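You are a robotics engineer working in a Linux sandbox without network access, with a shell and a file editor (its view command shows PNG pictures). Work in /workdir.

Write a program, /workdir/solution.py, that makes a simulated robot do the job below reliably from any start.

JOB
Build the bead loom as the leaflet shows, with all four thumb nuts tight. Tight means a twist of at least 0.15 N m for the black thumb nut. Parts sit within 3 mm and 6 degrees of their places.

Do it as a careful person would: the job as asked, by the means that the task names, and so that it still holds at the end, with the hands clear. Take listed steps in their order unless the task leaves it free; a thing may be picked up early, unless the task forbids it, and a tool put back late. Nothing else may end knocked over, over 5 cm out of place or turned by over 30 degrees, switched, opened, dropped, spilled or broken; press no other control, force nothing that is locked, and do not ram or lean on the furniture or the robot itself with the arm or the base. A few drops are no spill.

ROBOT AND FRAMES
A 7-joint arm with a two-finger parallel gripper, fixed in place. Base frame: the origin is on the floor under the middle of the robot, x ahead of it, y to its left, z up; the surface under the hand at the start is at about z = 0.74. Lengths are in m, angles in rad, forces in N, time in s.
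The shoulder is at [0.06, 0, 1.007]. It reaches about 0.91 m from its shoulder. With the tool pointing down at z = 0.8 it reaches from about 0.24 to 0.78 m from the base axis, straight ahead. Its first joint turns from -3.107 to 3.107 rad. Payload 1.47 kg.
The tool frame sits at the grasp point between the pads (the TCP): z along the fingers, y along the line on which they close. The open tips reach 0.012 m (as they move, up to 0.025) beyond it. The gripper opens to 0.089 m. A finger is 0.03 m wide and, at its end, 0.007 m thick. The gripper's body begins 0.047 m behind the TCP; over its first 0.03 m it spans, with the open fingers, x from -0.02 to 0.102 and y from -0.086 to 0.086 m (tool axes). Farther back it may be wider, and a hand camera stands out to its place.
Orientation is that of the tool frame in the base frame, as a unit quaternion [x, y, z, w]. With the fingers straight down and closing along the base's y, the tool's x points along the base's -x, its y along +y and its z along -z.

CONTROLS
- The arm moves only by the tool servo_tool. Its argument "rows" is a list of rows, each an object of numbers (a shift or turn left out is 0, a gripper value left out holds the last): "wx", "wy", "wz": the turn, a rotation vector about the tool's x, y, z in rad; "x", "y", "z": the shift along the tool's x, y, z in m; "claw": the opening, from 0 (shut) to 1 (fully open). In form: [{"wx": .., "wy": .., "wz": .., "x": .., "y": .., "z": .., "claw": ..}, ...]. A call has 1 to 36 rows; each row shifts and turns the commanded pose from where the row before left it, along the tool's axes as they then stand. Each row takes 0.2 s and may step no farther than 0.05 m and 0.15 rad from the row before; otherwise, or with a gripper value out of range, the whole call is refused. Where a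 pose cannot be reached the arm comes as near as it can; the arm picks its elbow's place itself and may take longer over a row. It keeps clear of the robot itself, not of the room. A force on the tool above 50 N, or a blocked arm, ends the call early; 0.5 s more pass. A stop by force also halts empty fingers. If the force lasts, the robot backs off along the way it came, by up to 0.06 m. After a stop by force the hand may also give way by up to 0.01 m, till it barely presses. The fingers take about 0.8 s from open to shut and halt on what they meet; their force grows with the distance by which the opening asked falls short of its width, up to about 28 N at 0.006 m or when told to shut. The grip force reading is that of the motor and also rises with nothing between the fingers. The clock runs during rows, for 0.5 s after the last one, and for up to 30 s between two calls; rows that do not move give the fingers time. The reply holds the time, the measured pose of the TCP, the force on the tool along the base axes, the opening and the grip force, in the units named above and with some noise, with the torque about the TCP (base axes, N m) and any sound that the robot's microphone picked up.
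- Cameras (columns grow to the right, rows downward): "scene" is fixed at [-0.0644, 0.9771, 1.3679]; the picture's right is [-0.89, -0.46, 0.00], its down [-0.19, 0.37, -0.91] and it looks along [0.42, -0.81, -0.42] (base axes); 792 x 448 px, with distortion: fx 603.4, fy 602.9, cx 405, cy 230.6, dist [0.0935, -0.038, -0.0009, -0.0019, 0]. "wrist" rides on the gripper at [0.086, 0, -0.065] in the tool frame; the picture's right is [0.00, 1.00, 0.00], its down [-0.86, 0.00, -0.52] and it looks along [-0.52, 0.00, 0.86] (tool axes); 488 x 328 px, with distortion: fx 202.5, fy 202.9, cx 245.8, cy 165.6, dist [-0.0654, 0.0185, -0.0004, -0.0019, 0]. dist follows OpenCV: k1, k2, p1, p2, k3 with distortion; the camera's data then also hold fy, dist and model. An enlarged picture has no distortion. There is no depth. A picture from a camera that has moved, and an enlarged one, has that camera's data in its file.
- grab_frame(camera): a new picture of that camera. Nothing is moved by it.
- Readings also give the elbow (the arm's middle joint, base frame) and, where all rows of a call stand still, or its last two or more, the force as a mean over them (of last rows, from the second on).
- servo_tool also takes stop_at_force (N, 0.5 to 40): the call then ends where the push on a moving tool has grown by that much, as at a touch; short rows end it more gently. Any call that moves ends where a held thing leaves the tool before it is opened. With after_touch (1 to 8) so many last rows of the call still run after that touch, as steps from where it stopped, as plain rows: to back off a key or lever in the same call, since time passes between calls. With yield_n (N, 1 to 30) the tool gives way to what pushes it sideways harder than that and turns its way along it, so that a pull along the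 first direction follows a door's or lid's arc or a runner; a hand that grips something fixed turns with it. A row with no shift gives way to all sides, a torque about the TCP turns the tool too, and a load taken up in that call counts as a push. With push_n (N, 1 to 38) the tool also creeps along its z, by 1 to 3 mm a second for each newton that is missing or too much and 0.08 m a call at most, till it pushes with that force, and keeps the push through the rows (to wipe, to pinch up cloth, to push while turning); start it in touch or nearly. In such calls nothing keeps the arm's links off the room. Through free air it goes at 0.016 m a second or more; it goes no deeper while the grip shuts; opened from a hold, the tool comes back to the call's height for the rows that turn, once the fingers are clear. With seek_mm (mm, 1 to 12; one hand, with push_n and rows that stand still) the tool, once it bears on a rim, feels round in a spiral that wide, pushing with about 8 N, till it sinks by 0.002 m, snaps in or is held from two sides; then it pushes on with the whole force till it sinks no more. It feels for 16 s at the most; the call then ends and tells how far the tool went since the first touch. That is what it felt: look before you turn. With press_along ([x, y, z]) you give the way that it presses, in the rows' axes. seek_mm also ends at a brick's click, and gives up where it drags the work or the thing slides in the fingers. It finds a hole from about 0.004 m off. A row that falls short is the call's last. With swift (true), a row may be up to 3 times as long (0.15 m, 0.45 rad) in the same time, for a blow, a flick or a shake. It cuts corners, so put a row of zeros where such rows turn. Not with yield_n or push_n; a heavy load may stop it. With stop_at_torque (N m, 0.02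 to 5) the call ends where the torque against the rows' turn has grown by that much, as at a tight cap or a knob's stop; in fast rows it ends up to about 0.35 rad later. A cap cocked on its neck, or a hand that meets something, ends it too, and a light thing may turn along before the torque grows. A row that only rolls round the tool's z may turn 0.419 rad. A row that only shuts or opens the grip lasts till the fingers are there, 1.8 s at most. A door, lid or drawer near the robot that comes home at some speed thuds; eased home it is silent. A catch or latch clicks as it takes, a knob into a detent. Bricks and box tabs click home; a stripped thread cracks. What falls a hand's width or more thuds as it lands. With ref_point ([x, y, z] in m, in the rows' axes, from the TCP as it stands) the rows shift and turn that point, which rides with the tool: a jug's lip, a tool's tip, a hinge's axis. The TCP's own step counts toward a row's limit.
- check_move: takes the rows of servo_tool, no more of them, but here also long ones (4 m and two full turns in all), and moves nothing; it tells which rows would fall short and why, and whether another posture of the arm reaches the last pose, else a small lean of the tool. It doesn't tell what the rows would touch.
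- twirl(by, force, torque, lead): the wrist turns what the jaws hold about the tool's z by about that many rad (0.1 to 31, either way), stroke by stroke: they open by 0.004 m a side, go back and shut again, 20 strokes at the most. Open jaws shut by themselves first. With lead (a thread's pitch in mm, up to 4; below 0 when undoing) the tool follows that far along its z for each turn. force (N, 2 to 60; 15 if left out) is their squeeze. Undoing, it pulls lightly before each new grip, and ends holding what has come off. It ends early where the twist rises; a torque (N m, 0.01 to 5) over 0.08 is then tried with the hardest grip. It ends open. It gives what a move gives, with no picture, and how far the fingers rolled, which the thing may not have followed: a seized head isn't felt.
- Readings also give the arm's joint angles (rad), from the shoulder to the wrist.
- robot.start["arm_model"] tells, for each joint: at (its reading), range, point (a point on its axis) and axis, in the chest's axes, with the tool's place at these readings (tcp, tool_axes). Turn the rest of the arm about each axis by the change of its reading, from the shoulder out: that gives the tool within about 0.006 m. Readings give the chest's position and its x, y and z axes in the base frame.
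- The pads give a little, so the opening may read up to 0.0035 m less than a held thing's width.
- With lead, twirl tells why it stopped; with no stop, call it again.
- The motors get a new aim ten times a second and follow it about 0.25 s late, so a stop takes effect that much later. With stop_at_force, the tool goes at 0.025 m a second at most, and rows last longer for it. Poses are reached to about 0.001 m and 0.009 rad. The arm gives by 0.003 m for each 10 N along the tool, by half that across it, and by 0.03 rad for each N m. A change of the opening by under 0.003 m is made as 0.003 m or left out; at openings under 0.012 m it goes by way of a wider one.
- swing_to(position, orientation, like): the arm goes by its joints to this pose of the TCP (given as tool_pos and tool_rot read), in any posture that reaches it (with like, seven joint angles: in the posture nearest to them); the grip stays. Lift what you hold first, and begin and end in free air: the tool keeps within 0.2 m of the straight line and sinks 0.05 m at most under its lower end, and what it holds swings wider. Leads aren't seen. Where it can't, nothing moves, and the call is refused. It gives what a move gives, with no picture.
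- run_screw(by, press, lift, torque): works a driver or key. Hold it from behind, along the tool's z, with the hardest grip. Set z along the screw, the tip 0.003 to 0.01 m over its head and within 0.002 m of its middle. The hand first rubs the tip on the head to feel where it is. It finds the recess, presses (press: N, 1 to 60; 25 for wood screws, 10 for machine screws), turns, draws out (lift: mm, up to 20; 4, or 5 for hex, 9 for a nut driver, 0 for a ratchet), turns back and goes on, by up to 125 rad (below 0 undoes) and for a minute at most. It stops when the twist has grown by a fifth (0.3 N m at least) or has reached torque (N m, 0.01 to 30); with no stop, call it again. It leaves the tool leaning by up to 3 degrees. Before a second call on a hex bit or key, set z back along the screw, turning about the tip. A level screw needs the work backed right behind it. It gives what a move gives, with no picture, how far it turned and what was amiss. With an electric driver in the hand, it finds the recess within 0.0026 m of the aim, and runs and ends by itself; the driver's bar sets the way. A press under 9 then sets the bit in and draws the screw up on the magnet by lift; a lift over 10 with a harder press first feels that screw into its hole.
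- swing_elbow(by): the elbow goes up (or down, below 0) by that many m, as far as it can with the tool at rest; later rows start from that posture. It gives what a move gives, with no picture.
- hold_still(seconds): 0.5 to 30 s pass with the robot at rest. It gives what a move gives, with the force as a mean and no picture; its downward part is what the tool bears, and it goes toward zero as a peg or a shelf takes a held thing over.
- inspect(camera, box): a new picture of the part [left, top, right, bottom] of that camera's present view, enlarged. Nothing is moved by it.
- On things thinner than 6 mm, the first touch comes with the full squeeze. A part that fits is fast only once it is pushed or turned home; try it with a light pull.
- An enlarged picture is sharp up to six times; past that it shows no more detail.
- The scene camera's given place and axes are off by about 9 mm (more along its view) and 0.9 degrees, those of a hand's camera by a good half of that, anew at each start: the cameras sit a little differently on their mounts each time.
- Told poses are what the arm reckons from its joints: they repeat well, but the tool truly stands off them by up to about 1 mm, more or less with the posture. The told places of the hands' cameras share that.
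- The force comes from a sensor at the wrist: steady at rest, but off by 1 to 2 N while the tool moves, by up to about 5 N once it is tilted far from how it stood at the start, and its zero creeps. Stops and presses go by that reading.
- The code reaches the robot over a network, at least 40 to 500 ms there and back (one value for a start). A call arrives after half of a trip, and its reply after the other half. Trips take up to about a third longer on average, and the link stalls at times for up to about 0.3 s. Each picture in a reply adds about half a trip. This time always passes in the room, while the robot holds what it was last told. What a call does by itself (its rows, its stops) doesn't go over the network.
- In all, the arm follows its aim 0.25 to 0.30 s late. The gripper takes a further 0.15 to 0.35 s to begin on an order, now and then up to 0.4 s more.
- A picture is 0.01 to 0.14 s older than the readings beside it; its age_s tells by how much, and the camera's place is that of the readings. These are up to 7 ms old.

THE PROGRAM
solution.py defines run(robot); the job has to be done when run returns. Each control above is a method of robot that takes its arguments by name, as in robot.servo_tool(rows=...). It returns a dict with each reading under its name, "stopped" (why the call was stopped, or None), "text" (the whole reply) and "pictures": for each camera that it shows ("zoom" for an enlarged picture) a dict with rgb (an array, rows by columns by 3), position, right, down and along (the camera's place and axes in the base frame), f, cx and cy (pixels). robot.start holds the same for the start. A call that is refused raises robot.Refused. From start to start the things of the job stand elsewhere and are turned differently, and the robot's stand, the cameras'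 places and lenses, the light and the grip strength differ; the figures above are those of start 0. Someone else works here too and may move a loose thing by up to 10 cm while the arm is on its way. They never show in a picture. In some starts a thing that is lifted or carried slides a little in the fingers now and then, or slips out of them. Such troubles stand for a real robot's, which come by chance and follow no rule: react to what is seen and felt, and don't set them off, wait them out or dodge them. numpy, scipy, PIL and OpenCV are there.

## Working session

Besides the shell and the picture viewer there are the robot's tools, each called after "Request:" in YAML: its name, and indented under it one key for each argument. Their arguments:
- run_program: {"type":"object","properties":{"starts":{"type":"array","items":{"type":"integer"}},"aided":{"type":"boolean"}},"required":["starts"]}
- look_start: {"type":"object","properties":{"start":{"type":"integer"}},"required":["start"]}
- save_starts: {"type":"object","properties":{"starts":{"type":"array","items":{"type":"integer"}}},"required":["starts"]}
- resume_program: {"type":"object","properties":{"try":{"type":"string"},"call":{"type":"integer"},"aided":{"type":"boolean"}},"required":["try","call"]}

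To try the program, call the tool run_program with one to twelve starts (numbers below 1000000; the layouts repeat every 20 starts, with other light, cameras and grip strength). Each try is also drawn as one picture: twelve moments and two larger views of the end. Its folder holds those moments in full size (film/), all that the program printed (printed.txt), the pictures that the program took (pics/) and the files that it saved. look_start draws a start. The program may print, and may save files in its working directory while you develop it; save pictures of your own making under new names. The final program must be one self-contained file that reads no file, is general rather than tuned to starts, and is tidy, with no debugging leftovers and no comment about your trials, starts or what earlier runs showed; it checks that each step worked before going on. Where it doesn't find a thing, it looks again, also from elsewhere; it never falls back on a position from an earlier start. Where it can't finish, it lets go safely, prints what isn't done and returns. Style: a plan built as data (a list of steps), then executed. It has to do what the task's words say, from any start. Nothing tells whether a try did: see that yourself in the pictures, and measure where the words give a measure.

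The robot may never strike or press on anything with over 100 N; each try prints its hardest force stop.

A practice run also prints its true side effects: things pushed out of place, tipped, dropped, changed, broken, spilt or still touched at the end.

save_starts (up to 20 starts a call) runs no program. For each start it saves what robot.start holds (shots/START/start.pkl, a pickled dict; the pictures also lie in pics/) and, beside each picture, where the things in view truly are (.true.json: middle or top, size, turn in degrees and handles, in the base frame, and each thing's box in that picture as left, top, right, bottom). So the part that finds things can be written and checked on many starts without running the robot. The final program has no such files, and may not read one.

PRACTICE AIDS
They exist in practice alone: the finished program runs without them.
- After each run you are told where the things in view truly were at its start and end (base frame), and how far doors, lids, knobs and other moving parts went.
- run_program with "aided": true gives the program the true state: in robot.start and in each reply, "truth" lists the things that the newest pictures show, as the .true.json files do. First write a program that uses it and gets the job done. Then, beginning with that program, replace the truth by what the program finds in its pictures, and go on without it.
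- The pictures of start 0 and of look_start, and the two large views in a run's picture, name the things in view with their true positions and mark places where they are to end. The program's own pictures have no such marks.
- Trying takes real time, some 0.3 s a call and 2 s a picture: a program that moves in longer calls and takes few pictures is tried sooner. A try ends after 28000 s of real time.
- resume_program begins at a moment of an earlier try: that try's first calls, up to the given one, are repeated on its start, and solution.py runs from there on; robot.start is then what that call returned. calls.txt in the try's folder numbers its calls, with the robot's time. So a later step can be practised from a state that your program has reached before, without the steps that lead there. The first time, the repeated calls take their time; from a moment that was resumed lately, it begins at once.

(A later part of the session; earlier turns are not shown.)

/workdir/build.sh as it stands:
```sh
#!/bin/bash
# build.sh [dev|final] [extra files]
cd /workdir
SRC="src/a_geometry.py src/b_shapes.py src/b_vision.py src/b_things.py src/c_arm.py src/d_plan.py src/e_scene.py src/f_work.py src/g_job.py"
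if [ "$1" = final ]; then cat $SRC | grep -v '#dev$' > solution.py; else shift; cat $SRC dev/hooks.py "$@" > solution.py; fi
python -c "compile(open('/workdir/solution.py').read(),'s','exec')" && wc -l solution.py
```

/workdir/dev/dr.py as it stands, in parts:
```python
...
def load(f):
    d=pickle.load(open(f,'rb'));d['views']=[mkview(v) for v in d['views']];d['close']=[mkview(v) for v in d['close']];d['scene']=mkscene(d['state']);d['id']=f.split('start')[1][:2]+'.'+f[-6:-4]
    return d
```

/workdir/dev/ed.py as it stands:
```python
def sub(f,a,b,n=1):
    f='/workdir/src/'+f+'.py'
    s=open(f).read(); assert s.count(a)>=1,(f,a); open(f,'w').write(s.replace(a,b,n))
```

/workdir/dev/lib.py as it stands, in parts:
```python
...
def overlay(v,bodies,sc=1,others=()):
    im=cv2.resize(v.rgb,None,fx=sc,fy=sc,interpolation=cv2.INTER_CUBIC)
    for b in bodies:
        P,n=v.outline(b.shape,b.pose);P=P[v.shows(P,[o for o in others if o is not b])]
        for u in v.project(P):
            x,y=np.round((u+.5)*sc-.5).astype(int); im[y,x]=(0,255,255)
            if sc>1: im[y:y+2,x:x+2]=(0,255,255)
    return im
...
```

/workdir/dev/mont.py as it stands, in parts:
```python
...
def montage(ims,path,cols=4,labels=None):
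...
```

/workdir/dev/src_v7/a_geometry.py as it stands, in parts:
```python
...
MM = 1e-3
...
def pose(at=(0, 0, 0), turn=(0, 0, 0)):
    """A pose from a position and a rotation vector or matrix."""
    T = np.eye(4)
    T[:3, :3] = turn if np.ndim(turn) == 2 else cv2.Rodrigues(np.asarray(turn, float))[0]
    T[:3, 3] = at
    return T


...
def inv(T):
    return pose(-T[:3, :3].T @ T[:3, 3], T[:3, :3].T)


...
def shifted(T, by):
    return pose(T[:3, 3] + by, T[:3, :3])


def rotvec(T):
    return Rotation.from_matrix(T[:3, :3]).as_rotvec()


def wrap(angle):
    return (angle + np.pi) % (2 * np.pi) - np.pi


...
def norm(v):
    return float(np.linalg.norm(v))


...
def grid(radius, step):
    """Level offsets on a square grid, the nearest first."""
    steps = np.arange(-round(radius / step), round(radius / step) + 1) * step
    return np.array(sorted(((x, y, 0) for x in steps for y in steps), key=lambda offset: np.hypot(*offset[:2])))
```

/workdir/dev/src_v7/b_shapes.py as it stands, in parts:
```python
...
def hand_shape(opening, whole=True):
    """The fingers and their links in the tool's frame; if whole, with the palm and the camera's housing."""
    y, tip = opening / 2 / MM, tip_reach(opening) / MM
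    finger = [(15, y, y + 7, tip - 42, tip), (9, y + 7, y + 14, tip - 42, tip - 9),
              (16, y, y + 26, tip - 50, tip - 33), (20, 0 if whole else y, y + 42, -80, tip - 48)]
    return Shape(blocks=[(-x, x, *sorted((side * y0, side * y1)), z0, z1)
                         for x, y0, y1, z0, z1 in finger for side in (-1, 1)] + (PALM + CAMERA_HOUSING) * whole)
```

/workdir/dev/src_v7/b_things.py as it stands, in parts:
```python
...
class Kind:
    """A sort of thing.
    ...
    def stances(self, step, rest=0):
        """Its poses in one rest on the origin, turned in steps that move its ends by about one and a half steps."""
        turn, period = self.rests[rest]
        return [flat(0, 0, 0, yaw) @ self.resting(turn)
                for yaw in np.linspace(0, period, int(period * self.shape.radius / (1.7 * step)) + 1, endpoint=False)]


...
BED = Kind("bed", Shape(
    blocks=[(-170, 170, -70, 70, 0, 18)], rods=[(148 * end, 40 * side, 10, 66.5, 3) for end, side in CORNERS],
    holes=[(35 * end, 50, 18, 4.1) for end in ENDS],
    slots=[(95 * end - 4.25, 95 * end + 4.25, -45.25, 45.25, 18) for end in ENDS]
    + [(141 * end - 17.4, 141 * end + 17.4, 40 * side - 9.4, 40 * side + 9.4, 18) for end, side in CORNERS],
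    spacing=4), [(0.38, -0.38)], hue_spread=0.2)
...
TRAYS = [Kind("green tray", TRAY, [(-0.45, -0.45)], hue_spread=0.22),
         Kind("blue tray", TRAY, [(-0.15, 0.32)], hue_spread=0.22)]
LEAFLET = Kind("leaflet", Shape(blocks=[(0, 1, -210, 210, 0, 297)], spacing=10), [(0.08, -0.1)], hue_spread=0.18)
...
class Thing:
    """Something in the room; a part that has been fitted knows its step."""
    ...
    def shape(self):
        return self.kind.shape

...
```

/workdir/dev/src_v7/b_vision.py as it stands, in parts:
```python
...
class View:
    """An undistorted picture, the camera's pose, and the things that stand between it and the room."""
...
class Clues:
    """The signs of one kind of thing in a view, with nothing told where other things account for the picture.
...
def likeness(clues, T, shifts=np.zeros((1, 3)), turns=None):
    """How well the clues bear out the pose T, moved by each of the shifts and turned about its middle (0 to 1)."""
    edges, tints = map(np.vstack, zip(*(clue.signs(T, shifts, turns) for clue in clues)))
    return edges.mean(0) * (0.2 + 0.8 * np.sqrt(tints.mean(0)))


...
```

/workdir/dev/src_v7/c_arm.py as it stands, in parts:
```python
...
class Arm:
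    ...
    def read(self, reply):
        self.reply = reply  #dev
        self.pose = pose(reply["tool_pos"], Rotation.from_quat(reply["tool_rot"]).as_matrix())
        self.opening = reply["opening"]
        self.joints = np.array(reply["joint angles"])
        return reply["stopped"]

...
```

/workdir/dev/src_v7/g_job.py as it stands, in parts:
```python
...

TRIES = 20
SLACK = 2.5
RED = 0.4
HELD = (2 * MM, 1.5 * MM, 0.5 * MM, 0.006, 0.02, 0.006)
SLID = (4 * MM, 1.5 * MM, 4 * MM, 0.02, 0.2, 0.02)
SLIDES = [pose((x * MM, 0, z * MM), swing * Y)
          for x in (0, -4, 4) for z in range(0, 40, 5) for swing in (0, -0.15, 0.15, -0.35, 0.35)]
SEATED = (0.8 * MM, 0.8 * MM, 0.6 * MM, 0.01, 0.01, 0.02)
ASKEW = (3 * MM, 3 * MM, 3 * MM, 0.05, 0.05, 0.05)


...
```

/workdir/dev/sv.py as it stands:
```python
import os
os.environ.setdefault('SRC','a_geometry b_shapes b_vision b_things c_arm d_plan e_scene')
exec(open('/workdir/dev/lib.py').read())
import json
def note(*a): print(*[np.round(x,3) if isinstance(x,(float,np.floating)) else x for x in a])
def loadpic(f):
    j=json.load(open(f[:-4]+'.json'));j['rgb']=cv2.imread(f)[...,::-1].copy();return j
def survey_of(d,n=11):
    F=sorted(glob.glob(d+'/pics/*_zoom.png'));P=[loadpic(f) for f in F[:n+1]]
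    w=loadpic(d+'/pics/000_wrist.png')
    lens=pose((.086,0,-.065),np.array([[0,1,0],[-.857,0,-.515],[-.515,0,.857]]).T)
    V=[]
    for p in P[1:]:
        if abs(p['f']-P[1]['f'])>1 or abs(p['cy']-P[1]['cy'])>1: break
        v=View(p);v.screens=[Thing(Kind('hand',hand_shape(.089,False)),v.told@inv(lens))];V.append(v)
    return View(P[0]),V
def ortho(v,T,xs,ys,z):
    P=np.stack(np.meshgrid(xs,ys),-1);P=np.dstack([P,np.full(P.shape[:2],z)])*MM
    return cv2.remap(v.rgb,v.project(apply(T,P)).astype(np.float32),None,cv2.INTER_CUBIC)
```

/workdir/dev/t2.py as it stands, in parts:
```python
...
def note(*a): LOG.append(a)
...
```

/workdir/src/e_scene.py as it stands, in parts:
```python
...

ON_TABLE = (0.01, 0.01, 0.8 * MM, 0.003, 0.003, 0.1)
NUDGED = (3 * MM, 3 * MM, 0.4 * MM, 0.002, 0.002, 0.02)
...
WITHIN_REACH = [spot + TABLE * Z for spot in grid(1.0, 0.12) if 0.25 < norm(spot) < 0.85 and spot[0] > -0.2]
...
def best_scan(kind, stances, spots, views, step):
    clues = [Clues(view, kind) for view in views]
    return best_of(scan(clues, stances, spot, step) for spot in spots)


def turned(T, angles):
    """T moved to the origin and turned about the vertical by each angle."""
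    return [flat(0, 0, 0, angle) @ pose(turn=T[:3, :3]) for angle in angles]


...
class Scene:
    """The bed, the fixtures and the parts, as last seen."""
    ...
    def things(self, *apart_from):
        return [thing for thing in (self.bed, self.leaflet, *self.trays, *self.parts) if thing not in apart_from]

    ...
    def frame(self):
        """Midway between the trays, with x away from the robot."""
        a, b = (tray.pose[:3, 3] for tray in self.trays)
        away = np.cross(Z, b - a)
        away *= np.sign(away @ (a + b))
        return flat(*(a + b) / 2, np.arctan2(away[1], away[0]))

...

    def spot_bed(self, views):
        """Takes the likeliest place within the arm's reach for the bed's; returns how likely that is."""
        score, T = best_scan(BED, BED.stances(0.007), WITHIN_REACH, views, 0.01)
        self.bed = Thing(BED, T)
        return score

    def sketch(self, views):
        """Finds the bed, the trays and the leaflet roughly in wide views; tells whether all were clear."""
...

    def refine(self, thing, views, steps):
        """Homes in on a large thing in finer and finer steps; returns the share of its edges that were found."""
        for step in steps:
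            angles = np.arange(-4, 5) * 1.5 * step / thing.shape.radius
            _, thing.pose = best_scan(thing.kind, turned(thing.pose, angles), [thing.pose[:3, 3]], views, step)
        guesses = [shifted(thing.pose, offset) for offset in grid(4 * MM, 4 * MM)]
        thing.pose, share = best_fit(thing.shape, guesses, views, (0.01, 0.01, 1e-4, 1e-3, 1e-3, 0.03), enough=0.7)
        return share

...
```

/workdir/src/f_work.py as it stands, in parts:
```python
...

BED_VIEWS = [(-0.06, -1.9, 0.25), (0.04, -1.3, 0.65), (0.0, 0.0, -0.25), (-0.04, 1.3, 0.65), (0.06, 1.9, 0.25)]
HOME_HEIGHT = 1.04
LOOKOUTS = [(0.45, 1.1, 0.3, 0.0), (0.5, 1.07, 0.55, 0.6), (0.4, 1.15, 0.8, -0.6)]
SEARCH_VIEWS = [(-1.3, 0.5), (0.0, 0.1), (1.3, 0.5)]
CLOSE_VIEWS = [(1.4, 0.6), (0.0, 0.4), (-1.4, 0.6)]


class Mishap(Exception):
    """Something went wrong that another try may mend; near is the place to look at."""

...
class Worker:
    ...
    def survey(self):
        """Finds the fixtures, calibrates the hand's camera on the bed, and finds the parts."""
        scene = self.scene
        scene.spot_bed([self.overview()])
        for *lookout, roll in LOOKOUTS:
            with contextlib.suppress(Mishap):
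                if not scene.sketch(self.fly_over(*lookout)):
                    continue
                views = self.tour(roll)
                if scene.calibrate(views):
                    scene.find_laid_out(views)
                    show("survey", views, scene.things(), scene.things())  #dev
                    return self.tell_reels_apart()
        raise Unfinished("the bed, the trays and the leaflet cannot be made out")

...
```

Request:
run_program:
  starts: [170,17,3,6,104,125,154,165]

```text
start 170: the program ran to its end; ended at 38 s after 25 calls; force stops 0; side effects: none; picture: runs/024_start170/film.png
truly, at the start (base frame, m): loom bed middle [0.504, -0.107, 0.773], turned 96.0 degrees; loom post middle [0.429, 0.259, 0.767], turned 92.0 degrees; loom post middle [0.418, 0.17, 0.767], turned 91.0 degrees; warp roller middle [0.478, 0.231, 0.755], turned -179.0 degrees; red warp comb middle [0.547, 0.217, 0.776], turned 1.0 degrees; reel pin middle [0.548, 0.132, 0.774], turned -89.0 degrees; red thread reel middle [0.484, 0.109, 0.76], turned 120.0 degrees; loom post middle [0.425, -0.399, 0.767], turned -97.0 degrees; loom post middle [0.364, -0.282, 0.762], turned -23.0 degrees; warp roller middle [0.484, -0.417, 0.755], turned 173.0 degrees; red warp comb middle [0.551, -0.44, 0.776], turned -7.0 degrees; reel pin middle [0.54, -0.524, 0.774], turned -97.0 degrees; white thread reel middle [0.42, -0.461, 0.76], turned -5.0 degrees; black thumb nut middle [0.38, 0.266, 0.753], turned 133.0 degrees; black thumb nut middle [0.375, 0.19, 0.753], turned 164.0 degrees; black thumb nut middle [0.354, -0.361, 0.753], turned -65.0 degrees
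truly, at the end (base frame, m): loom bed middle [0.504, -0.107, 0.773], turned 96.0 degrees; loom post middle [0.429, 0.259, 0.767], turned 92.0 degrees; loom post middle [0.418, 0.17, 0.767], turned 91.0 degrees; warp roller middle [0.478, 0.231, 0.755], turned -179.0 degrees; red warp comb middle [0.547, 0.217, 0.776], turned 1.0 degrees; reel pin middle [0.548, 0.132, 0.774], turned -89.0 degrees; red thread reel middle [0.484, 0.109, 0.76], turned 120.0 degrees; loom post middle [0.425, -0.399, 0.767], turned -97.0 degrees; loom post middle [0.364, -0.282, 0.762], turned -23.0 degrees; warp roller middle [0.484, -0.417, 0.755], turned 173.0 degrees; red warp comb middle [0.551, -0.44, 0.776], turned -7.0 degrees; reel pin middle [0.54, -0.524, 0.774], turned -97.0 degrees; white thread reel middle [0.42, -0.461, 0.76], turned -5.0 degrees; black thumb nut middle [0.38, 0.266, 0.753], turned 133.0 degrees; black thumb nut middle [0.375, 0.19, 0.753], turned 164.0 degrees; black thumb nut middle [0.354, -0.361, 0.753], turned -65.0 degrees

start 17: the program ran to its end; ended at 45 s after 25 calls; force stops 0; side effects: none; picture: runs/024_start17/film.png
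truly, at the start (base frame, m): loom bed middle [0.443, -0.151, 0.773], turned 178.0 degrees; loom post middle [0.422, 0.256, 0.767], turned 16.0 degrees; loom post middle [0.412, 0.186, 0.767], turned 72.0 degrees; warp roller middle [0.489, 0.226, 0.755], turned 179.0 degrees; red warp comb middle [0.558, 0.21, 0.776], turned -1.0 degrees; reel pin middle [0.556, 0.125, 0.774], turned -91.0 degrees; red thread reel middle [0.471, 0.127, 0.76], turned -15.0 degrees; loom post middle [0.411, -0.349, 0.767], turned -49.0 degrees; loom post middle [0.331, -0.431, 0.767], turned 55.0 degrees; warp roller middle [0.47, -0.39, 0.755], turned 175.0 degrees; red warp comb middle [0.537, -0.411, 0.776], turned -5.0 degrees; reel pin middle [0.529, -0.496, 0.774], turned -95.0 degrees; white thread reel middle [0.392, -0.506, 0.76], turned 29.0 degrees; black thumb nut middle [0.367, 0.216, 0.753], turned -2.0 degrees; black thumb nut middle [0.369, 0.169, 0.753], turned -91.0 degrees; black thumb nut middle [0.47, -0.489, 0.753], turned 131.0 degrees
truly, at the end (base frame, m): loom bed middle [0.443, -0.151, 0.773], turned 178.0 degrees; loom post middle [0.422, 0.256, 0.767], turned 16.0 degrees; loom post middle [0.412, 0.186, 0.767], turned 72.0 degrees; warp roller middle [0.489, 0.226, 0.755], turned 179.0 degrees; red warp comb middle [0.558, 0.21, 0.776], turned -1.0 degrees; reel pin middle [0.556, 0.125, 0.774], turned -91.0 degrees; red thread reel middle [0.471, 0.127, 0.76], turned -15.0 degrees; loom post middle [0.411, -0.349, 0.767], turned -49.0 degrees; loom post middle [0.331, -0.431, 0.767], turned 55.0 degrees; warp roller middle [0.47, -0.39, 0.755], turned 175.0 degrees; red warp comb middle [0.537, -0.411, 0.776], turned -5.0 degrees; reel pin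 middle [0.529, -0.496, 0.774], turned -95.0 degrees; white thread reel middle [0.392, -0.506, 0.76], turned 29.0 degrees; black thumb nut middle [0.367, 0.216, 0.753], turned -2.0 degrees; black thumb nut middle [0.369, 0.169, 0.753], turned -91.0 degrees; black thumb nut middle [0.47, -0.489, 0.753], turned 131.0 degrees

start 3: the program ran to its end; ended at 37 s after 25 calls; force stops 0; side effects: none; picture: runs/024_start3/film.png
truly, at the start (base frame, m): loom bed middle [0.467, 0.462, 0.773], turned -42.0 degrees; loom post middle [0.158, 0.653, 0.767], turned -45.0 degrees; loom post middle [0.207, 0.603, 0.767], turned 135.0 degrees; warp roller middle [0.208, 0.689, 0.755], turned -135.0 degrees; red warp comb middle [0.267, 0.727, 0.776], turned 45.0 degrees; reel pin middle [0.327, 0.667, 0.774], turned -45.0 degrees; red thread reel middle [0.233, 0.547, 0.76], turned 11.0 degrees; loom post middle [0.6, 0.181, 0.767], turned 133.0 degrees; loom post middle [0.702, 0.128, 0.767], turned -150.0 degrees; warp roller middle [0.654, 0.231, 0.755], turned -123.0 degrees; red warp comb middle [0.704, 0.28, 0.776], turned 57.0 degrees; reel pin middle [0.775, 0.234, 0.774], turned -33.0 degrees; white thread reel middle [0.737, 0.175, 0.76], turned -33.0 degrees; black thumb nut middle [0.117, 0.612, 0.753], turned -45.0 degrees; black thumb nut middle [0.166, 0.562, 0.753], turned -45.0 degrees; black thumb nut middle [0.512, 0.204, 0.748], turned -73.0 degrees
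truly, at the end (base frame, m): loom bed middle [0.467, 0.462, 0.773], turned -42.0 degrees; loom post middle [0.158, 0.653, 0.767], turned -45.0 degrees; loom post middle [0.207, 0.603, 0.767], turned 135.0 degrees; warp roller middle [0.208, 0.689, 0.755], turned -135.0 degrees; red warp comb middle [0.267, 0.727, 0.776], turned 45.0 degrees; reel pin middle [0.327, 0.667, 0.774], turned -45.0 degrees; red thread reel middle [0.233, 0.547, 0.76], turned 11.0 degrees; loom post middle [0.6, 0.181, 0.767], turned 133.0 degrees; loom post middle [0.702, 0.128, 0.767], turned -150.0 degrees; warp roller middle [0.654, 0.231, 0.755], turned -123.0 degrees; red warp comb middle [0.704, 0.28, 0.776], turned 57.0 degrees; reel pin middle [0.775, 0.234, 0.774], turned -33.0 degrees; white thread reel middle [0.737, 0.175, 0.76], turned -33.0 degrees; black thumb nut middle [0.117, 0.612, 0.753], turned -45.0 degrees; black thumb nut middle [0.166, 0.562, 0.753], turned -45.0 degrees; black thumb nut middle [0.512, 0.204, 0.748], turned -73.0 degrees

start 6: the program ran to its end; ended at 45 s after 25 calls; force stops 0; side effects: none; picture: runs/024_start6/film.png
truly, at the start (base frame, m): loom bed middle [0.385, 0.304, 0.773], turned 96.0 degrees; loom post middle [0.12, 0.55, 0.767], turned -48.0 degrees; loom post middle [0.167, 0.498, 0.767], turned 132.0 degrees; warp roller middle [0.173, 0.583, 0.755], turned -138.0 degrees; red warp comb middle [0.234, 0.618, 0.776], turned 42.0 degrees; reel pin middle [0.291, 0.554, 0.774], turned -48.0 degrees; red thread reel middle [0.238, 0.508, 0.76], turned -48.0 degrees; loom post middle [0.562, 0.098, 0.767], turned 134.0 degrees; loom post middle [0.612, 0.039, 0.767], turned 122.0 degrees; warp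 roller middle [0.632, 0.122, 0.755], turned -148.0 degrees; red warp comb middle [0.699, 0.146, 0.776], turned 32.0 degrees; reel pin middle [0.744, 0.074, 0.774], turned -58.0 degrees; white thread reel middle [0.664, 0.039, 0.76], turned -40.0 degrees; black thumb nut middle [0.077, 0.512, 0.753], turned -48.0 degrees; black thumb nut middle [0.124, 0.459, 0.753], turned -48.0 degrees; black thumb nut middle [0.535, 0.041, 0.753], turned 13.0 degrees
truly, at the end (base frame, m): loom bed middle [0.385, 0.304, 0.773], turned 96.0 degrees; loom post middle [0.12, 0.55, 0.767], turned -48.0 degrees; loom post middle [0.167, 0.498, 0.767], turned 132.0 degrees; warp roller middle [0.173, 0.583, 0.755], turned -138.0 degrees; red warp comb middle [0.234, 0.618, 0.776], turned 42.0 degrees; reel pin middle [0.291, 0.554, 0.774], turned -48.0 degrees; red thread reel middle [0.238, 0.508, 0.76], turned -48.0 degrees; loom post middle [0.562, 0.098, 0.767], turned 134.0 degrees; loom post middle [0.612, 0.039, 0.767], turned 122.0 degrees; warp roller middle [0.632, 0.122, 0.755], turned -148.0 degrees; red warp comb middle [0.699, 0.146, 0.776], turned 32.0 degrees; reel pin middle [0.744, 0.074, 0.774], turned -58.0 degrees; white thread reel middle [0.664, 0.039, 0.76], turned -40.0 degrees; black thumb nut middle [0.077, 0.512, 0.753], turned -48.0 degrees; black thumb nut middle [0.124, 0.459, 0.753], turned -48.0 degrees; black thumb nut middle [0.535, 0.041, 0.753], turned 13.0 degrees

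start 104: the program ran to its end; ended at 45 s after 25 calls; force stops 0; side effects: none; picture: runs/024_start104/film.png
truly, at the start (base frame, m): loom bed middle [0.339, 0.351, 0.773], turned -94.0 degrees; loom post middle [0.077, 0.589, 0.767], turned -44.0 degrees; loom post middle [0.166, 0.642, 0.767], turned -27.0 degrees; warp roller middle [0.127, 0.626, 0.755], turned -134.0 degrees; red warp comb middle [0.185, 0.665, 0.776], turned 46.0 degrees; reel pin middle [0.247, 0.606, 0.774], turned -44.0 degrees; red thread reel middle [0.173, 0.514, 0.76], turned 133.0 degrees; loom post middle [0.547, 0.095, 0.767], turned -161.0 degrees; loom post middle [0.452, 0.118, 0.762], turned 64.0 degrees; warp roller middle [0.59, 0.158, 0.755], turned -131.0 degrees; red warp comb middle [0.647, 0.2, 0.776], turned 49.0 degrees; reel pin middle [0.711, 0.145, 0.774], turned -41.0 degrees; white thread reel middle [0.497, 0.057, 0.76], turned 178.0 degrees; black thumb nut middle [0.024, 0.56, 0.753], turned -65.0 degrees; black thumb nut middle [0.097, 0.495, 0.753], turned 71.0 degrees; black thumb nut middle [0.634, 0.027, 0.753], turned -84.0 degrees
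truly, at the end (base frame, m): loom bed middle [0.339, 0.351, 0.773], turned -94.0 degrees; loom post middle [0.077, 0.589, 0.767], turned -44.0 degrees; loom post middle [0.166, 0.642, 0.767], turned -27.0 degrees; warp roller middle [0.127, 0.626, 0.755], turned -134.0 degrees; red warp comb middle [0.185, 0.665, 0.776], turned 46.0 degrees; reel pin middle [0.247, 0.606, 0.774], turned -44.0 degrees; red thread reel middle [0.173, 0.514, 0.76], turned 133.0 degrees; loom post middle [0.547, 0.095, 0.767], turned -161.0 degrees; loom post middle [0.452, 0.118, 0.762], turned 64.0 degrees; warp roller middle [0.59, 0.158, 0.755], turned -131.0 degrees; red warp comb middle [0.647, 0.2, 0.776], turned 49.0 degrees; reel pin middle [0.711, 0.145, 0.774], turned -41.0 degrees; white thread reel middle [0.497, 0.057, 0.76], turned 178.0 degrees; black thumb nut middle [0.024, 0.56, 0.753], turned -65.0 degrees; black thumb nut middle [0.097, 0.495, 0.753], turned 71.0 degrees; black thumb nut middle [0.634, 0.027, 0.753], turned -84.0 degrees

start 125: the program ran to its end; ended at 37 s after 25 calls; force stops 0; side effects: none; picture: runs/024_start125/film.png
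truly, at the start (base frame, m): loom bed middle [0.548, 0.283, 0.773], turned -58.0 degrees; loom post middle [0.43, 0.47, 0.762], turned 71.0 degrees; loom post middle [0.278, 0.462, 0.767], turned 135.0 degrees; warp roller middle [0.279, 0.548, 0.755], turned -135.0 degrees; red warp comb middle [0.338, 0.585, 0.776], turned 45.0 degrees; reel pin middle [0.398, 0.525, 0.774], turned -45.0 degrees; red thread reel middle [0.286, 0.395, 0.76], turned 127.0 degrees; loom post middle [0.648, 0.049, 0.767], turned 42.0 degrees; loom post middle [0.732, -0.016, 0.767], turned 141.0 degrees; warp roller middle [0.724, 0.07, 0.755], turned -129.0 degrees; red warp comb middle [0.778, 0.114, 0.776], turned 51.0 degrees; reel pin middle [0.845, 0.061, 0.774], turned -39.0 degrees; white thread reel middle [0.801, 0.006, 0.76], turned -39.0 degrees; black thumb nut middle [0.223, 0.487, 0.753], turned 0.0 degrees; black thumb nut middle [0.237, 0.421, 0.753], turned -45.0 degrees; black thumb nut middle [0.641, -0.017, 0.753], turned -39.0 degrees
truly, at the end (base frame, m): loom bed middle [0.548, 0.283, 0.773], turned -58.0 degrees; loom post middle [0.43, 0.47, 0.762], turned 71.0 degrees; loom post middle [0.278, 0.462, 0.767], turned 135.0 degrees; warp roller middle [0.279, 0.548, 0.755], turned -135.0 degrees; red warp comb middle [0.338, 0.585, 0.776], turned 45.0 degrees; reel pin middle [0.398, 0.525, 0.774], turned -45.0 degrees; red thread reel middle [0.286, 0.395, 0.76], turned 127.0 degrees; loom post middle [0.648, 0.049, 0.767], turned 42.0 degrees; loom post middle [0.732, -0.016, 0.767], turned 141.0 degrees; warp roller middle [0.724, 0.07, 0.755], turned -129.0 degrees; red warp comb middle [0.778, 0.114, 0.776], turned 51.0 degrees; reel pin middle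 [0.845, 0.061, 0.774], turned -39.0 degrees; white thread reel middle [0.801, 0.006, 0.76], turned -39.0 degrees; black thumb nut middle [0.223, 0.487, 0.753], turned 0.0 degrees; black thumb nut middle [0.237, 0.421, 0.753], turned -45.0 degrees; black thumb nut middle [0.641, -0.017, 0.753], turned -39.0 degrees

start 154: the program ran to its end; ended at 39 s after 25 calls; force stops 0; side effects: none; picture: runs/024_start154/film.png
truly, at the start (base frame, m): loom bed middle [0.36, 0.332, 0.773], turned -87.0 degrees; loom post middle [0.094, 0.6, 0.767], turned 129.0 degrees; loom post middle [0.201, 0.606, 0.767], turned -42.0 degrees; warp roller middle [0.145, 0.607, 0.755], turned -131.0 degrees; red warp comb middle [0.202, 0.649, 0.776], turned 49.0 degrees; reel pin middle [0.266, 0.593, 0.774], turned -41.0 degrees; red thread reel middle [0.22, 0.54, 0.76], turned -41.0 degrees; loom post middle [0.531, 0.114, 0.767], turned -51.0 degrees; loom post middle [0.638, 0.052, 0.767], turned -135.0 degrees; warp roller middle [0.585, 0.145, 0.755], turned -141.0 degrees; red warp comb middle [0.647, 0.177, 0.776], turned 39.0 degrees; reel pin middle [0.701, 0.112, 0.774], turned -51.0 degrees; white thread reel middle [0.68, 0.077, 0.76], turned 139.0 degrees; black thumb nut middle [0.059, 0.523, 0.753], turned -41.0 degrees; black thumb nut middle [0.117, 0.546, 0.753], turned -55.0 degrees; black thumb nut middle [0.57, -0.024, 0.753], turned 35.0 degrees
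truly, at the end (base frame, m): loom bed middle [0.36, 0.332, 0.773], turned -87.0 degrees; loom post middle [0.094, 0.6, 0.767], turned 129.0 degrees; loom post middle [0.201, 0.606, 0.767], turned -42.0 degrees; warp roller middle [0.145, 0.607, 0.755], turned -131.0 degrees; red warp comb middle [0.202, 0.649, 0.776], turned 49.0 degrees; reel pin middle [0.266, 0.593, 0.774], turned -41.0 degrees; red thread reel middle [0.22, 0.54, 0.76], turned -41.0 degrees; loom post middle [0.531, 0.114, 0.767], turned -51.0 degrees; loom post middle [0.638, 0.052, 0.767], turned -135.0 degrees; warp roller middle [0.585, 0.145, 0.755], turned -141.0 degrees; red warp comb middle [0.647, 0.177, 0.776], turned 39.0 degrees; reel pin middle [0.701, 0.112, 0.774], turned -51.0 degrees; white thread reel middle [0.68, 0.077, 0.76], turned 139.0 degrees; black thumb nut middle [0.059, 0.523, 0.753], turned -41.0 degrees; black thumb nut middle [0.117, 0.546, 0.753], turned -55.0 degrees; black thumb nut middle [0.57, -0.024, 0.753], turned 35.0 degrees

start 165: the program ran to its end; ended at 46 s after 25 calls; force stops 0; side effects: none; picture: runs/024_start165/film.png
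truly, at the start (base frame, m): loom bed middle [0.548, 0.283, 0.773], turned -58.0 degrees; loom post middle [0.43, 0.47, 0.762], turned 71.0 degrees; loom post middle [0.278, 0.462, 0.767], turned 135.0 degrees; warp roller middle [0.279, 0.548, 0.755], turned -135.0 degrees; red warp comb middle [0.338, 0.585, 0.776], turned 45.0 degrees; reel pin middle [0.398, 0.525, 0.774], turned -45.0 degrees; red thread reel middle [0.286, 0.395, 0.76], turned 127.0 degrees; loom post middle [0.648, 0.049, 0.767], turned 42.0 degrees; loom post middle [0.732, -0.016, 0.767], turned 141.0 degrees; warp roller middle [0.724, 0.07, 0.755], turned -129.0 degrees; red warp comb middle [0.778, 0.114, 0.776], turned 51.0 degrees; reel pin middle [0.845, 0.061, 0.774], turned -39.0 degrees; white thread reel middle [0.801, 0.006, 0.76], turned -39.0 degrees; black thumb nut middle [0.223, 0.487, 0.753], turned 0.0 degrees; black thumb nut middle [0.237, 0.421, 0.753], turned -45.0 degrees; black thumb nut middle [0.641, -0.017, 0.753], turned -39.0 degrees
truly, at the end (base frame, m): loom bed middle [0.548, 0.283, 0.773], turned -58.0 degrees; loom post middle [0.43, 0.47, 0.762], turned 71.0 degrees; loom post middle [0.278, 0.462, 0.767], turned 135.0 degrees; warp roller middle [0.279, 0.548, 0.755], turned -135.0 degrees; red warp comb middle [0.338, 0.585, 0.776], turned 45.0 degrees; reel pin middle [0.398, 0.525, 0.774], turned -45.0 degrees; red thread reel middle [0.286, 0.395, 0.76], turned 127.0 degrees; loom post middle [0.648, 0.049, 0.767], turned 42.0 degrees; loom post middle [0.732, -0.016, 0.767], turned 141.0 degrees; warp roller middle [0.724, 0.07, 0.755], turned -129.0 degrees; red warp comb middle [0.778, 0.114, 0.776], turned 51.0 degrees; reel pin middle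 [0.845, 0.061, 0.774], turned -39.0 degrees; white thread reel middle [0.801, 0.006, 0.76], turned -39.0 degrees; black thumb nut middle [0.223, 0.487, 0.753], turned 0.0 degrees; black thumb nut middle [0.237, 0.421, 0.753], turned -45.0 degrees; black thumb nut middle [0.641, -0.017, 0.753], turned -39.0 degrees
```

```bash
cd /workdir && export OMP_NUM_THREADS=1 OPENBLAS_NUM_THREADS=1 && nproc && cat > dev/q4.py <<'E'
exec(open('/workdir/dev/sv.py').read())
from multiprocessing import Pool
import io,contextlib
lens=pose((.086,0,-.065),np.array([[0,1,0],[-.857,0,-.515],[-.515,0,.857]]).T)
def truth(s):
    tr=json.load(open(f'/workdir/shots/{s%20}/pics/000_scene.true.json'));tr=tr if isinstance(tr,list) else tr.get('things',tr)
    return tr
def leaflet_of(s):
    for d in sorted(glob.glob('/workdir/runs/02[02]_*')+glob.glob('/workdir/runs/018_*')):
        if int(d.split('start')[1])%20==s%20:
            return pickle.load(open(sorted(glob.glob(d+'/s0*.pkl'))[0],'rb'))['state']
def wide(d):
    P=[loadpic(f) for f in sorted(glob.glob(d+'/pics/*_zoom.png'))];V=[]
    for p in P[1:]:
        v=View(p);v.screens=[Thing(Kind('hand',hand_shape(.089,False)),v.told@inv(lens))];V.append(v)
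    return View(P[0]),V
def one(a):
    d,k=a;s=int(d.split('start')[1]);o,V=wide(d);V=V[3*k:3*k+3];sc=Scene();buf=io.StringIO();t0=time.time()
    with contextlib.redirect_stdout(buf): ok=sc.sketch(V)
    st=leaflet_of(s);err=lambda T,U:'%3.0f/%2.0f'%(norm((T-U)[:3,3])/MM,np.degrees(abs(wrap(2*rotvec(T@inv(U))[2])/2)))
    print(s,k,ok,buf.getvalue().strip(),err(sc.bed.pose,st['bed']),*[err(t.pose,u) for t,u in zip(sc.trays,st['trays'])],err(sc.leaflet.pose,st['leaflet']),'%.0fs'%(time.time()-t0),flush=True)
    return [overlay(v,sc.things()) for v in V]
if __name__=='__main__':
    A=[(d,k) for d in sorted(glob.glob('/workdir/runs/'+sys.argv[1]+'_*')) for k in map(int,sys.argv[2])]
    with Pool(2) as p: R=p.map(one,A,1)
    montage([im for r in R[:4] for im in r],'/workdir/pics/c.png',3)
E
python dev/q4.py 024 012
```

```text
1
104 1 True sketch [0.488 0.61  0.571 0.655]   8/ 1   6/ 1  14/ 2  21/ 0 27s
104 0 True sketch [0.533 0.647 0.655 0.677]   8/ 1  16/ 1  16/ 2  17/ 1 27s
104 2 True sketch [0.466 0.587 0.567 0.638]   8/ 1   6/ 1  14/ 6  20/ 0 26s
125 0 True sketch [0.482 0.621 0.576 0.744]   7/ 1  16/ 2  13/ 3   8/ 1 26s
125 1 True sketch [0.463 0.543 0.578 0.698]   7/ 1   9/ 2   4/ 3   3/ 2 26s
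125 2 True sketch [0.529 0.633 0.614 0.758]   3/ 1   4/ 2   4/ 3   5/ 0 27s
154 0 True sketch [0.543 0.626 0.63  0.599]   2/ 1   6/ 2   6/ 0  11/ 3 26s
154 1 True sketch [0.484 0.566 0.556 0.598]   2/ 1   6/ 2   6/ 0   5/ 1 25s
154 2 True sketch [0.533 0.603 0.573 0.639]   2/ 1   6/ 2   6/ 0  11/ 1 26s
165 0 True sketch [0.541 0.623 0.69  0.631]   3/ 1   4/ 2  13/ 3   4/ 2 26s
165 1 True sketch [0.502 0.512 0.593 0.682]   3/ 1   4/ 6  18/ 3   4/ 0 25s
165 2 True sketch [0.579 0.531 0.659 0.618]   9/ 1   4/ 6  13/ 3  11/ 3 26s
17 0 True sketch [0.563 0.546 0.444 0.401] 723/ 2   3/ 1 618/ 5 411/ 3 23s
17 1 True sketch [0.513 0.52  0.539 0.636]   6/ 2   3/ 1   4/ 5   4/ 1 26s
17 2 True sketch [0.52  0.632 0.605 0.719]   6/ 2   3/ 1   4/ 5   9/ 1 26s
170 0 True sketch [0.51  0.599 0.58  0.705]   6/ 1   3/ 0   5/ 7  15/ 0 26s
170 1 True sketch [0.481 0.401 0.531 0.322] 350/ 2 329/ 8   5/ 7 142/10 24s
170 2 True sketch [0.553 0.619 0.556 0.679]   4/ 1   3/ 0  15/ 1  17/ 0 25s
3 0 True sketch [0.58  0.697 0.697 0.642]   8/ 1  14/ 2   9/ 2  14/ 0 25s
3 1 True sketch [0.603 0.598 0.602 0.648]   8/ 1   4/ 2   9/ 2  15/ 3 24s
3 2 True sketch [0.655 0.636 0.619 0.623]   8/ 1  14/ 2   9/ 2  19/ 0 25s
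6 0 True sketch [0.511 0.668 0.614 0.821]   6/ 1   4/ 2   7/ 1   3/ 1 26s
6 1 True sketch [0.493 0.596 0.553 0.845]   6/ 1   7/ 2   7/ 1   8/ 0 26s
6 2 True sketch [0.465 0.664 0.525 0.819]   6/ 1   4/ 2   7/ 1   9/ 1 26s
```

View /workdir/pics/c.png

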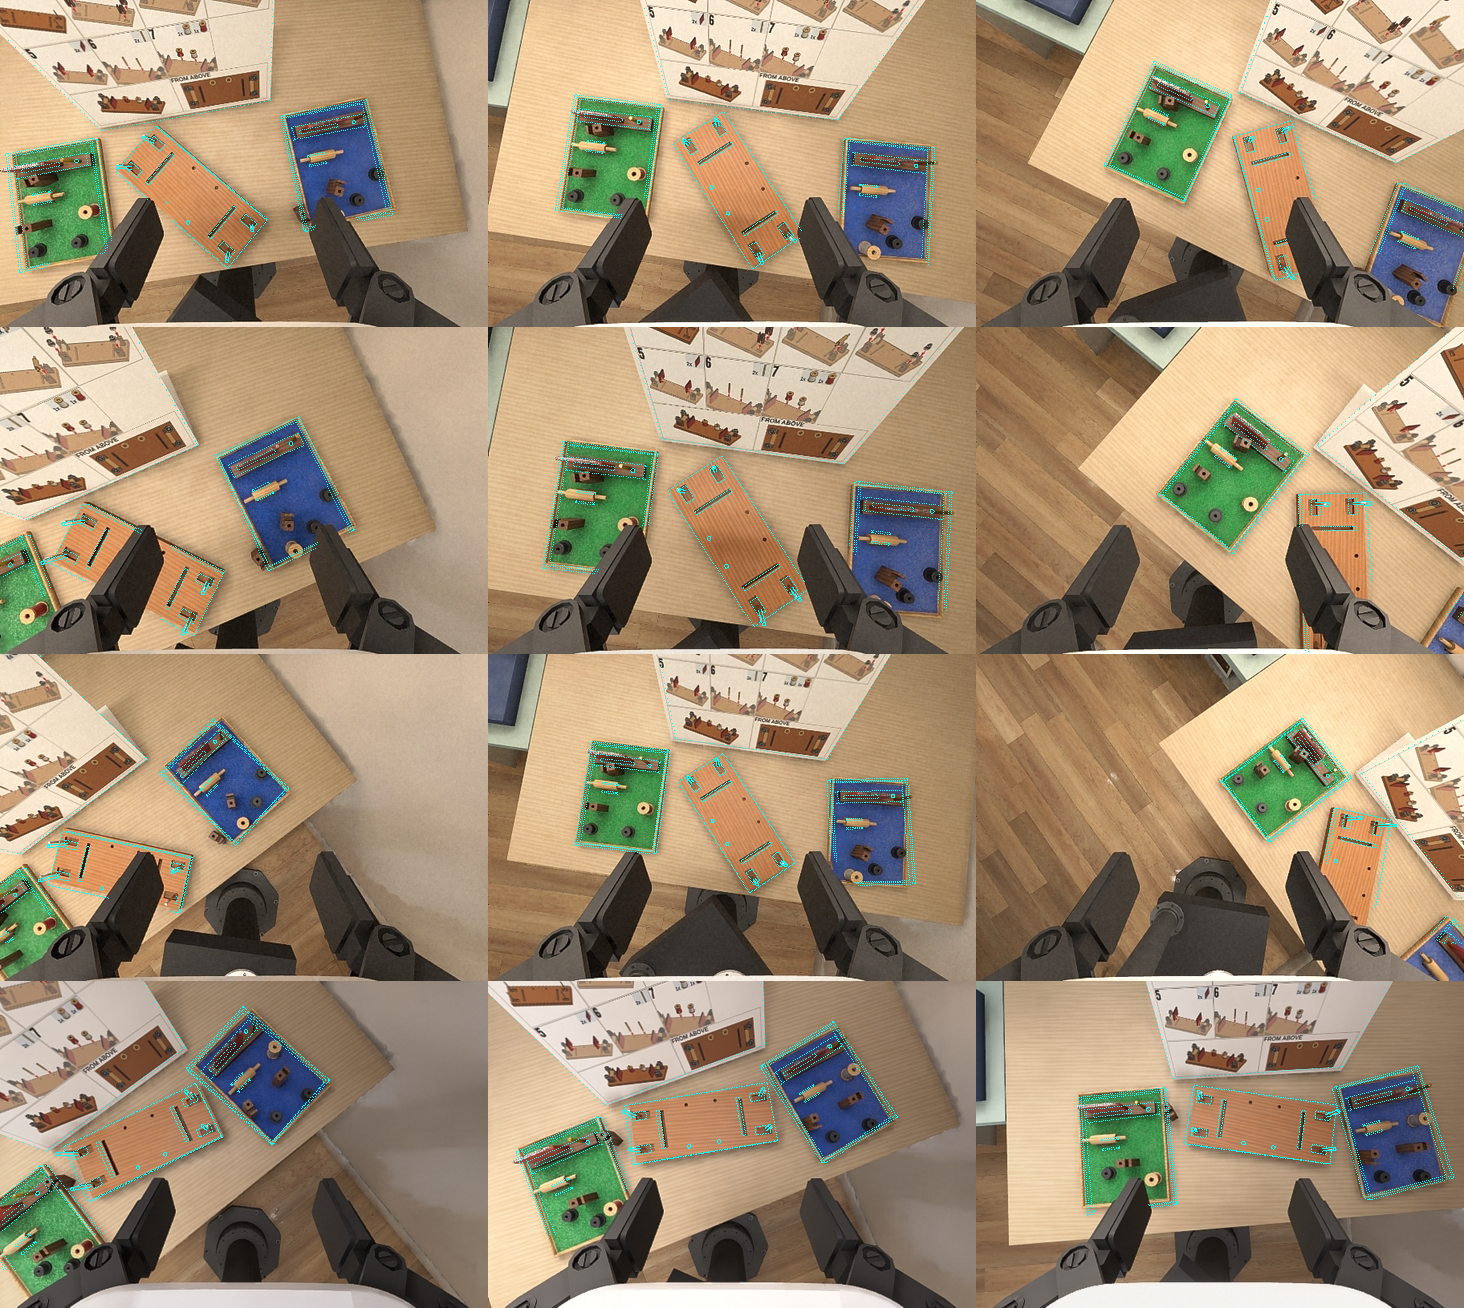

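```bash
cd /workdir && export OMP_NUM_THREADS=1 OPENBLAS_NUM_THREADS=1 && cat > /tmp/e2.py <<'E'
exec(open('/workdir/dev/ed.py').read())
s=open('/workdir/src/e_scene.py').read()
a=s.index('    def spot_bed(');b=s.index('    def refine(')
s=s[:a]+'''    def spot(self, kind, stances, spots, views, step=0.01):
        """A large thing in the likeliest of these stances round the spots, and how likely that is."""
        score, T = best_scan(kind, stances, spots, views, step)
        note("spot", kind.name, score, T[:3, 3])  #dev
        return Thing(kind, T), score

    def spot_bed(self, views, spots=WITHIN_REACH):
        self.bed, score = self.spot(BED, BED.stances(0.007), spots, views)
        return score

    def sketch(self, views):
        """Finds the trays, the bed between them and the leaflet behind it roughly; tells whether all were clear."""
        self.trays, scores = zip(*(self.spot(kind, kind.stances(0.014), WITHIN_REACH, views) for kind in TRAYS))
        bed_score = self.spot_bed(views, self.frame()[:3, 3] + grid(0.12, 0.12))
        behind = self.frame() @ pose(0.2 * X, np.pi / 6 * Y)
        self.leaflet, score = self.spot(LEAFLET, turned(behind, np.arange(-7, 8) * 0.04),
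                                        behind[:3, 3] + grid(0.08, 0.08), views, 0.007)
        return min(*scores, bed_score, score) > 0.3

'''+s[b:]
open('/workdir/src/e_scene.py','w').write(s)
E
python /tmp/e2.py; sed -i "s/buf.getvalue().strip(),err/[l.split('[')[0].split()[-1] for l in buf.getvalue().strip().split('\\\\n')],err/" dev/q4.py; python dev/q4.py 024 012
```

```text
104 0 True ['0.647', '0.655', '0.518', '0.677']  13/ 1  16/ 1  16/ 2  17/ 1 20s
104 1 True ['0.61', '0.571', '0.49', '0.655']  10/ 1   6/ 1  14/ 2  21/ 0 20s
125 0 True ['0.621', '0.576', '0.47', '0.744']   3/ 1  16/ 2  13/ 3   8/ 1 20s
104 2 True ['0.587', '0.567', '0.479', '0.638']  10/ 1   6/ 1  14/ 6  20/ 0 21s
125 1 True ['0.543', '0.578', '0.512', '0.698']   3/ 1   9/ 2   4/ 3   3/ 2 20s
125 2 True ['0.633', '0.614', '0.501', '0.758']   7/ 3   4/ 2   4/ 3   5/ 0 20s
154 1 True ['0.566', '0.556', '0.482', '0.598']   4/ 1   6/ 2   6/ 0   5/ 1 22s
154 0 True ['0.626', '0.63', '0.539', '0.599']   6/ 1   6/ 2   6/ 0  11/ 3 22s
154 2 True ['0.603', '0.573', '0.508', '0.639']   4/ 1   6/ 2   6/ 0  11/ 1 21s
165 0 True ['0.623', '0.69', '0.501', '0.631']   3/ 1   4/ 2  13/ 3   4/ 2 21s
165 1 True ['0.512', '0.593', '0.533', '0.682']   3/ 1   4/ 6  18/ 3   4/ 0 20s
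165 2 True ['0.531', '0.659', '0.613', '0.618']   8/ 1   4/ 6  13/ 3  11/ 3 21s
17 0 True ['0.546', '0.563', '0.496', '0.658']   5/ 2   3/ 1  28/ 3   1/ 2 20s
17 1 True ['0.52', '0.539', '0.509', '0.636']   6/ 2   3/ 1   4/ 5   4/ 1 19s
170 0 True ['0.599', '0.58', '0.524', '0.705']   6/ 2   3/ 0   5/ 7  15/ 0 21s
17 2 True ['0.632', '0.605', '0.484', '0.719']   6/ 2   3/ 1   4/ 5   9/ 1 22s
170 1 True ['0.585', '0.531', '0.457', '0.684']   4/ 2   3/ 0   5/ 7  15/ 0 19s
170 2 True ['0.619', '0.556', '0.543', '0.679']   5/ 1   3/ 0  15/ 1  17/ 0 21s
3 0 True ['0.697', '0.697', '0.595', '0.642']   8/ 1  14/ 2   9/ 2  14/ 0 21s
3 1 True ['0.598', '0.602', '0.565', '0.648']   3/ 1   4/ 2   9/ 2  15/ 3 21s
3 2 True ['0.636', '0.619', '0.639', '0.623']   8/ 1  14/ 2   9/ 2  19/ 0 22s
6 0 True ['0.668', '0.614', '0.533', '0.821']   4/ 1   4/ 2   7/ 1   3/ 1 23s
6 1 True ['0.596', '0.553', '0.498', '0.845']   6/ 1   7/ 2   7/ 1   8/ 0 19s
6 2 True ['0.664', '0.525', '0.497', '0.819']   4/ 1   4/ 2   7/ 1   9/ 1 19s
```

```bash
cd /workdir && export OMP_NUM_THREADS=1 OPENBLAS_NUM_THREADS=1 && cat > dev/q5.py <<'E'
__name__='x'
exec(open('/workdir/dev/q4.py').read())
def note(*a): pass
for d in sorted(glob.glob('/workdir/runs/024_*')):
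    s=int(d.split('start')[1]);o,V=wide(d);V=V[:3];st=leaflet_of(s);out=[]
    mid=(st['trays'][0][:3,3]+st['trays'][1][:3,3])/2
    for kind,T0,stances,spots in [(BED,st['bed'],BED.stances(.007),mid+grid(.12,.12))]+[(k,T,k.stances(.014),WITHIN_REACH) for k,T in zip(TRAYS,st['trays'])]:
        clues=[Clues(v,kind) for v in V];sh=grid(.06,.01);true=false=0
        for spot in spots:
            for S in stances:
                sc=likeness(clues,shifted(S,spot),sh);far=np.linalg.norm((spot+sh+S[:3,3]-T0[:3,3])[:,:2],axis=1)>(.035 if kind is BED else .07)
                if kind is BED and abs(wrap(2*rotvec(S@inv(T0))[2])/2)>.15: far[:]=True
                true=max(true,sc[~far].max(initial=0));false=max(false,sc[far].max(initial=0))
        out.append('%.2f/%.2f'%(true,false))
    print(s,*out,flush=True)
E
python dev/q5.py
cat > dev/q6.py <<'E'
__name__='x'
exec(open('/workdir/dev/q4.py').read())
def note(*a): pass
seen=set();bad=0
for d in sorted(glob.glob('/workdir/runs/0*_start*'))[::-1]:
    s=int(d.split('start')[1]);f=d+'/pics/001_zoom.png'
    if s in seen or not os.path.exists(f): continue
    p=loadpic(f)
    if p['rgb'].shape[1]<700 or np.hypot(*p['position'][:2])<.3 or p['f']>700: continue
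    seen.add(s);sc=Scene();score=sc.spot_bed([View(p)]);bed=[t for t in truth(s) if t['name']=='loom bed'][0]['centre']
    e=norm((sc.bed.pose[:3,3]-bed)[:2])
    if e>.05 or score<.45: print(s,'%.2f %.0f'%(score,e/MM),flush=True)
print(len(seen))
E
timeout 420 python dev/q6.py
```

```text
104 0.54/0.33 0.65/0.39 0.65/0.37
125 0.48/0.34 0.62/0.43 0.58/0.37
154 0.52/0.33 0.63/0.44 0.63/0.42
165 0.54/0.37 0.62/0.44 0.69/0.41
17 0.54/0.40 0.55/0.31 0.56/0.44
170 0.55/0.36 0.60/0.38 0.58/0.42
3 0.56/0.38 0.70/0.41 0.70/0.38
6 0.51/0.35 0.67/0.47 0.61/0.46
125 0.65 84
168 0.58 63
122 0.57 70
117 0.60 78
105 0.56 63
98 0.67 66
Still running in the background as job /tmp/bash_jobs.1000/4c565edd5257 (pid 26007).
```

```bash
cd /workdir && cat > /tmp/e3.py <<'E'
exec(open('/workdir/dev/ed.py').read())
sub('f_work','''BED_VIEWS = [(-0.06, -1.9, 0.25), (0.04, -1.3, 0.65), (0.0, 0.0, -0.25), (-0.04, 1.3, 0.65), (0.06, 1.9, 0.25)]
HOME_HEIGHT = 1.04
LOOKOUTS = [(0.45, 1.1, 0.3, 0.0), (0.5, 1.07, 0.55, 0.6), (0.4, 1.15, 0.8, -0.6)]
SEARCH_VIEWS = [(-1.3, 0.5), (0.0, 0.1), (1.3, 0.5)]
CLOSE_VIEWS = [(1.4, 0.6), (0.0, 0.4), (-1.4, 0.6)]
''','''HOME_HEIGHT = 1.04
# Reach, height and spread of the views from high up, and the roll of the tour that follows them.
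LOOKOUTS = [(0.45, 1.1, 0.3, 0.0), (0.4, 1.15, 0.6, 0.6), (0.5, 1.07, 0.9, -0.6)]
# Roll and slant of the hand's camera; for the bed, after a shift to the left.
BED_VIEWS = [(-0.06, -1.9, 0.25), (0.04, -1.3, 0.65), (0.0, 0.0, -0.25), (-0.04, 1.3, 0.65), (0.06, 1.9, 0.25)]
SEARCH_VIEWS = [(-1.3, 0.5), (0.0, 0.1), (1.3, 0.5)]
CLOSE_VIEWS = [(1.4, 0.6), (0.0, 0.4), (-1.4, 0.6)]
''')
sub('f_work','''        """Finds the fixtures, calibrates the hand's camera on the bed, and finds the parts."""
''','''        """Finds the fixtures, calibrates the hand's camera on the bed, and finds the parts.

        The fixed camera only tells which way to turn; all else comes from the hand's camera.
        """
''')
sub('e_scene','''ON_TABLE = (0.01''','''# How far a pose may be off before a fit: along x, y and z, then about them.
ON_TABLE = (0.01''')
sub('g_job','''TRIES = 20
SLACK = 2.5
RED = 0.4
HELD = (2 * MM, 1.5 * MM, 0.5 * MM, 0.006, 0.02, 0.006)
SLID = (4 * MM, 1.5 * MM, 4 * MM, 0.02, 0.2, 0.02)
SLIDES = [pose((x * MM, 0, z * MM), swing * Y)
          for x in (0, -4, 4) for z in range(0, 40, 5) for swing in (0, -0.15, 0.15, -0.35, 0.35)]
SEATED = (0.8 * MM, 0.8 * MM, 0.6 * MM, 0.01, 0.01, 0.02)
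ASKEW = (3 * MM, 3 * MM, 3 * MM, 0.05, 0.05, 0.05)
''','''TRIES = 20
SLACK = 2.5  # mm that a part may be off its seat
RED = 0.4  # the hue that parts red thread from white
HELD = (2 * MM, 1.5 * MM, 0.5 * MM, 0.006, 0.02, 0.006)
SLID = (4 * MM, 1.5 * MM, 4 * MM, 0.02, 0.2, 0.02)
SEATED = (0.8 * MM, 0.8 * MM, 0.6 * MM, 0.01, 0.01, 0.02)
ASKEW = (3 * MM, 3 * MM, 3 * MM, 0.05, 0.05, 0.05)
SLIDES = [pose((x * MM, 0, z * MM), swing * Y)
          for x in (0, -4, 4) for z in range(0, 40, 5) for swing in (0, -0.15, 0.15, -0.35, 0.35)]
''')
sub('e_scene','''    def spot_bed(self, views, spots=WITHIN_REACH):
''','''    def spot_bed(self, views, spots=WITHIN_REACH):
        """Finds the bed roughly; returns how sure that is."""
''')
E
python /tmp/e3.py && ./build.sh dev && python dev/lint.py | grep -v attr; cp -r src dev/src_v8
```

```text
2116 solution.py
unused ['run']
long [2106, 2108, 2116]
```

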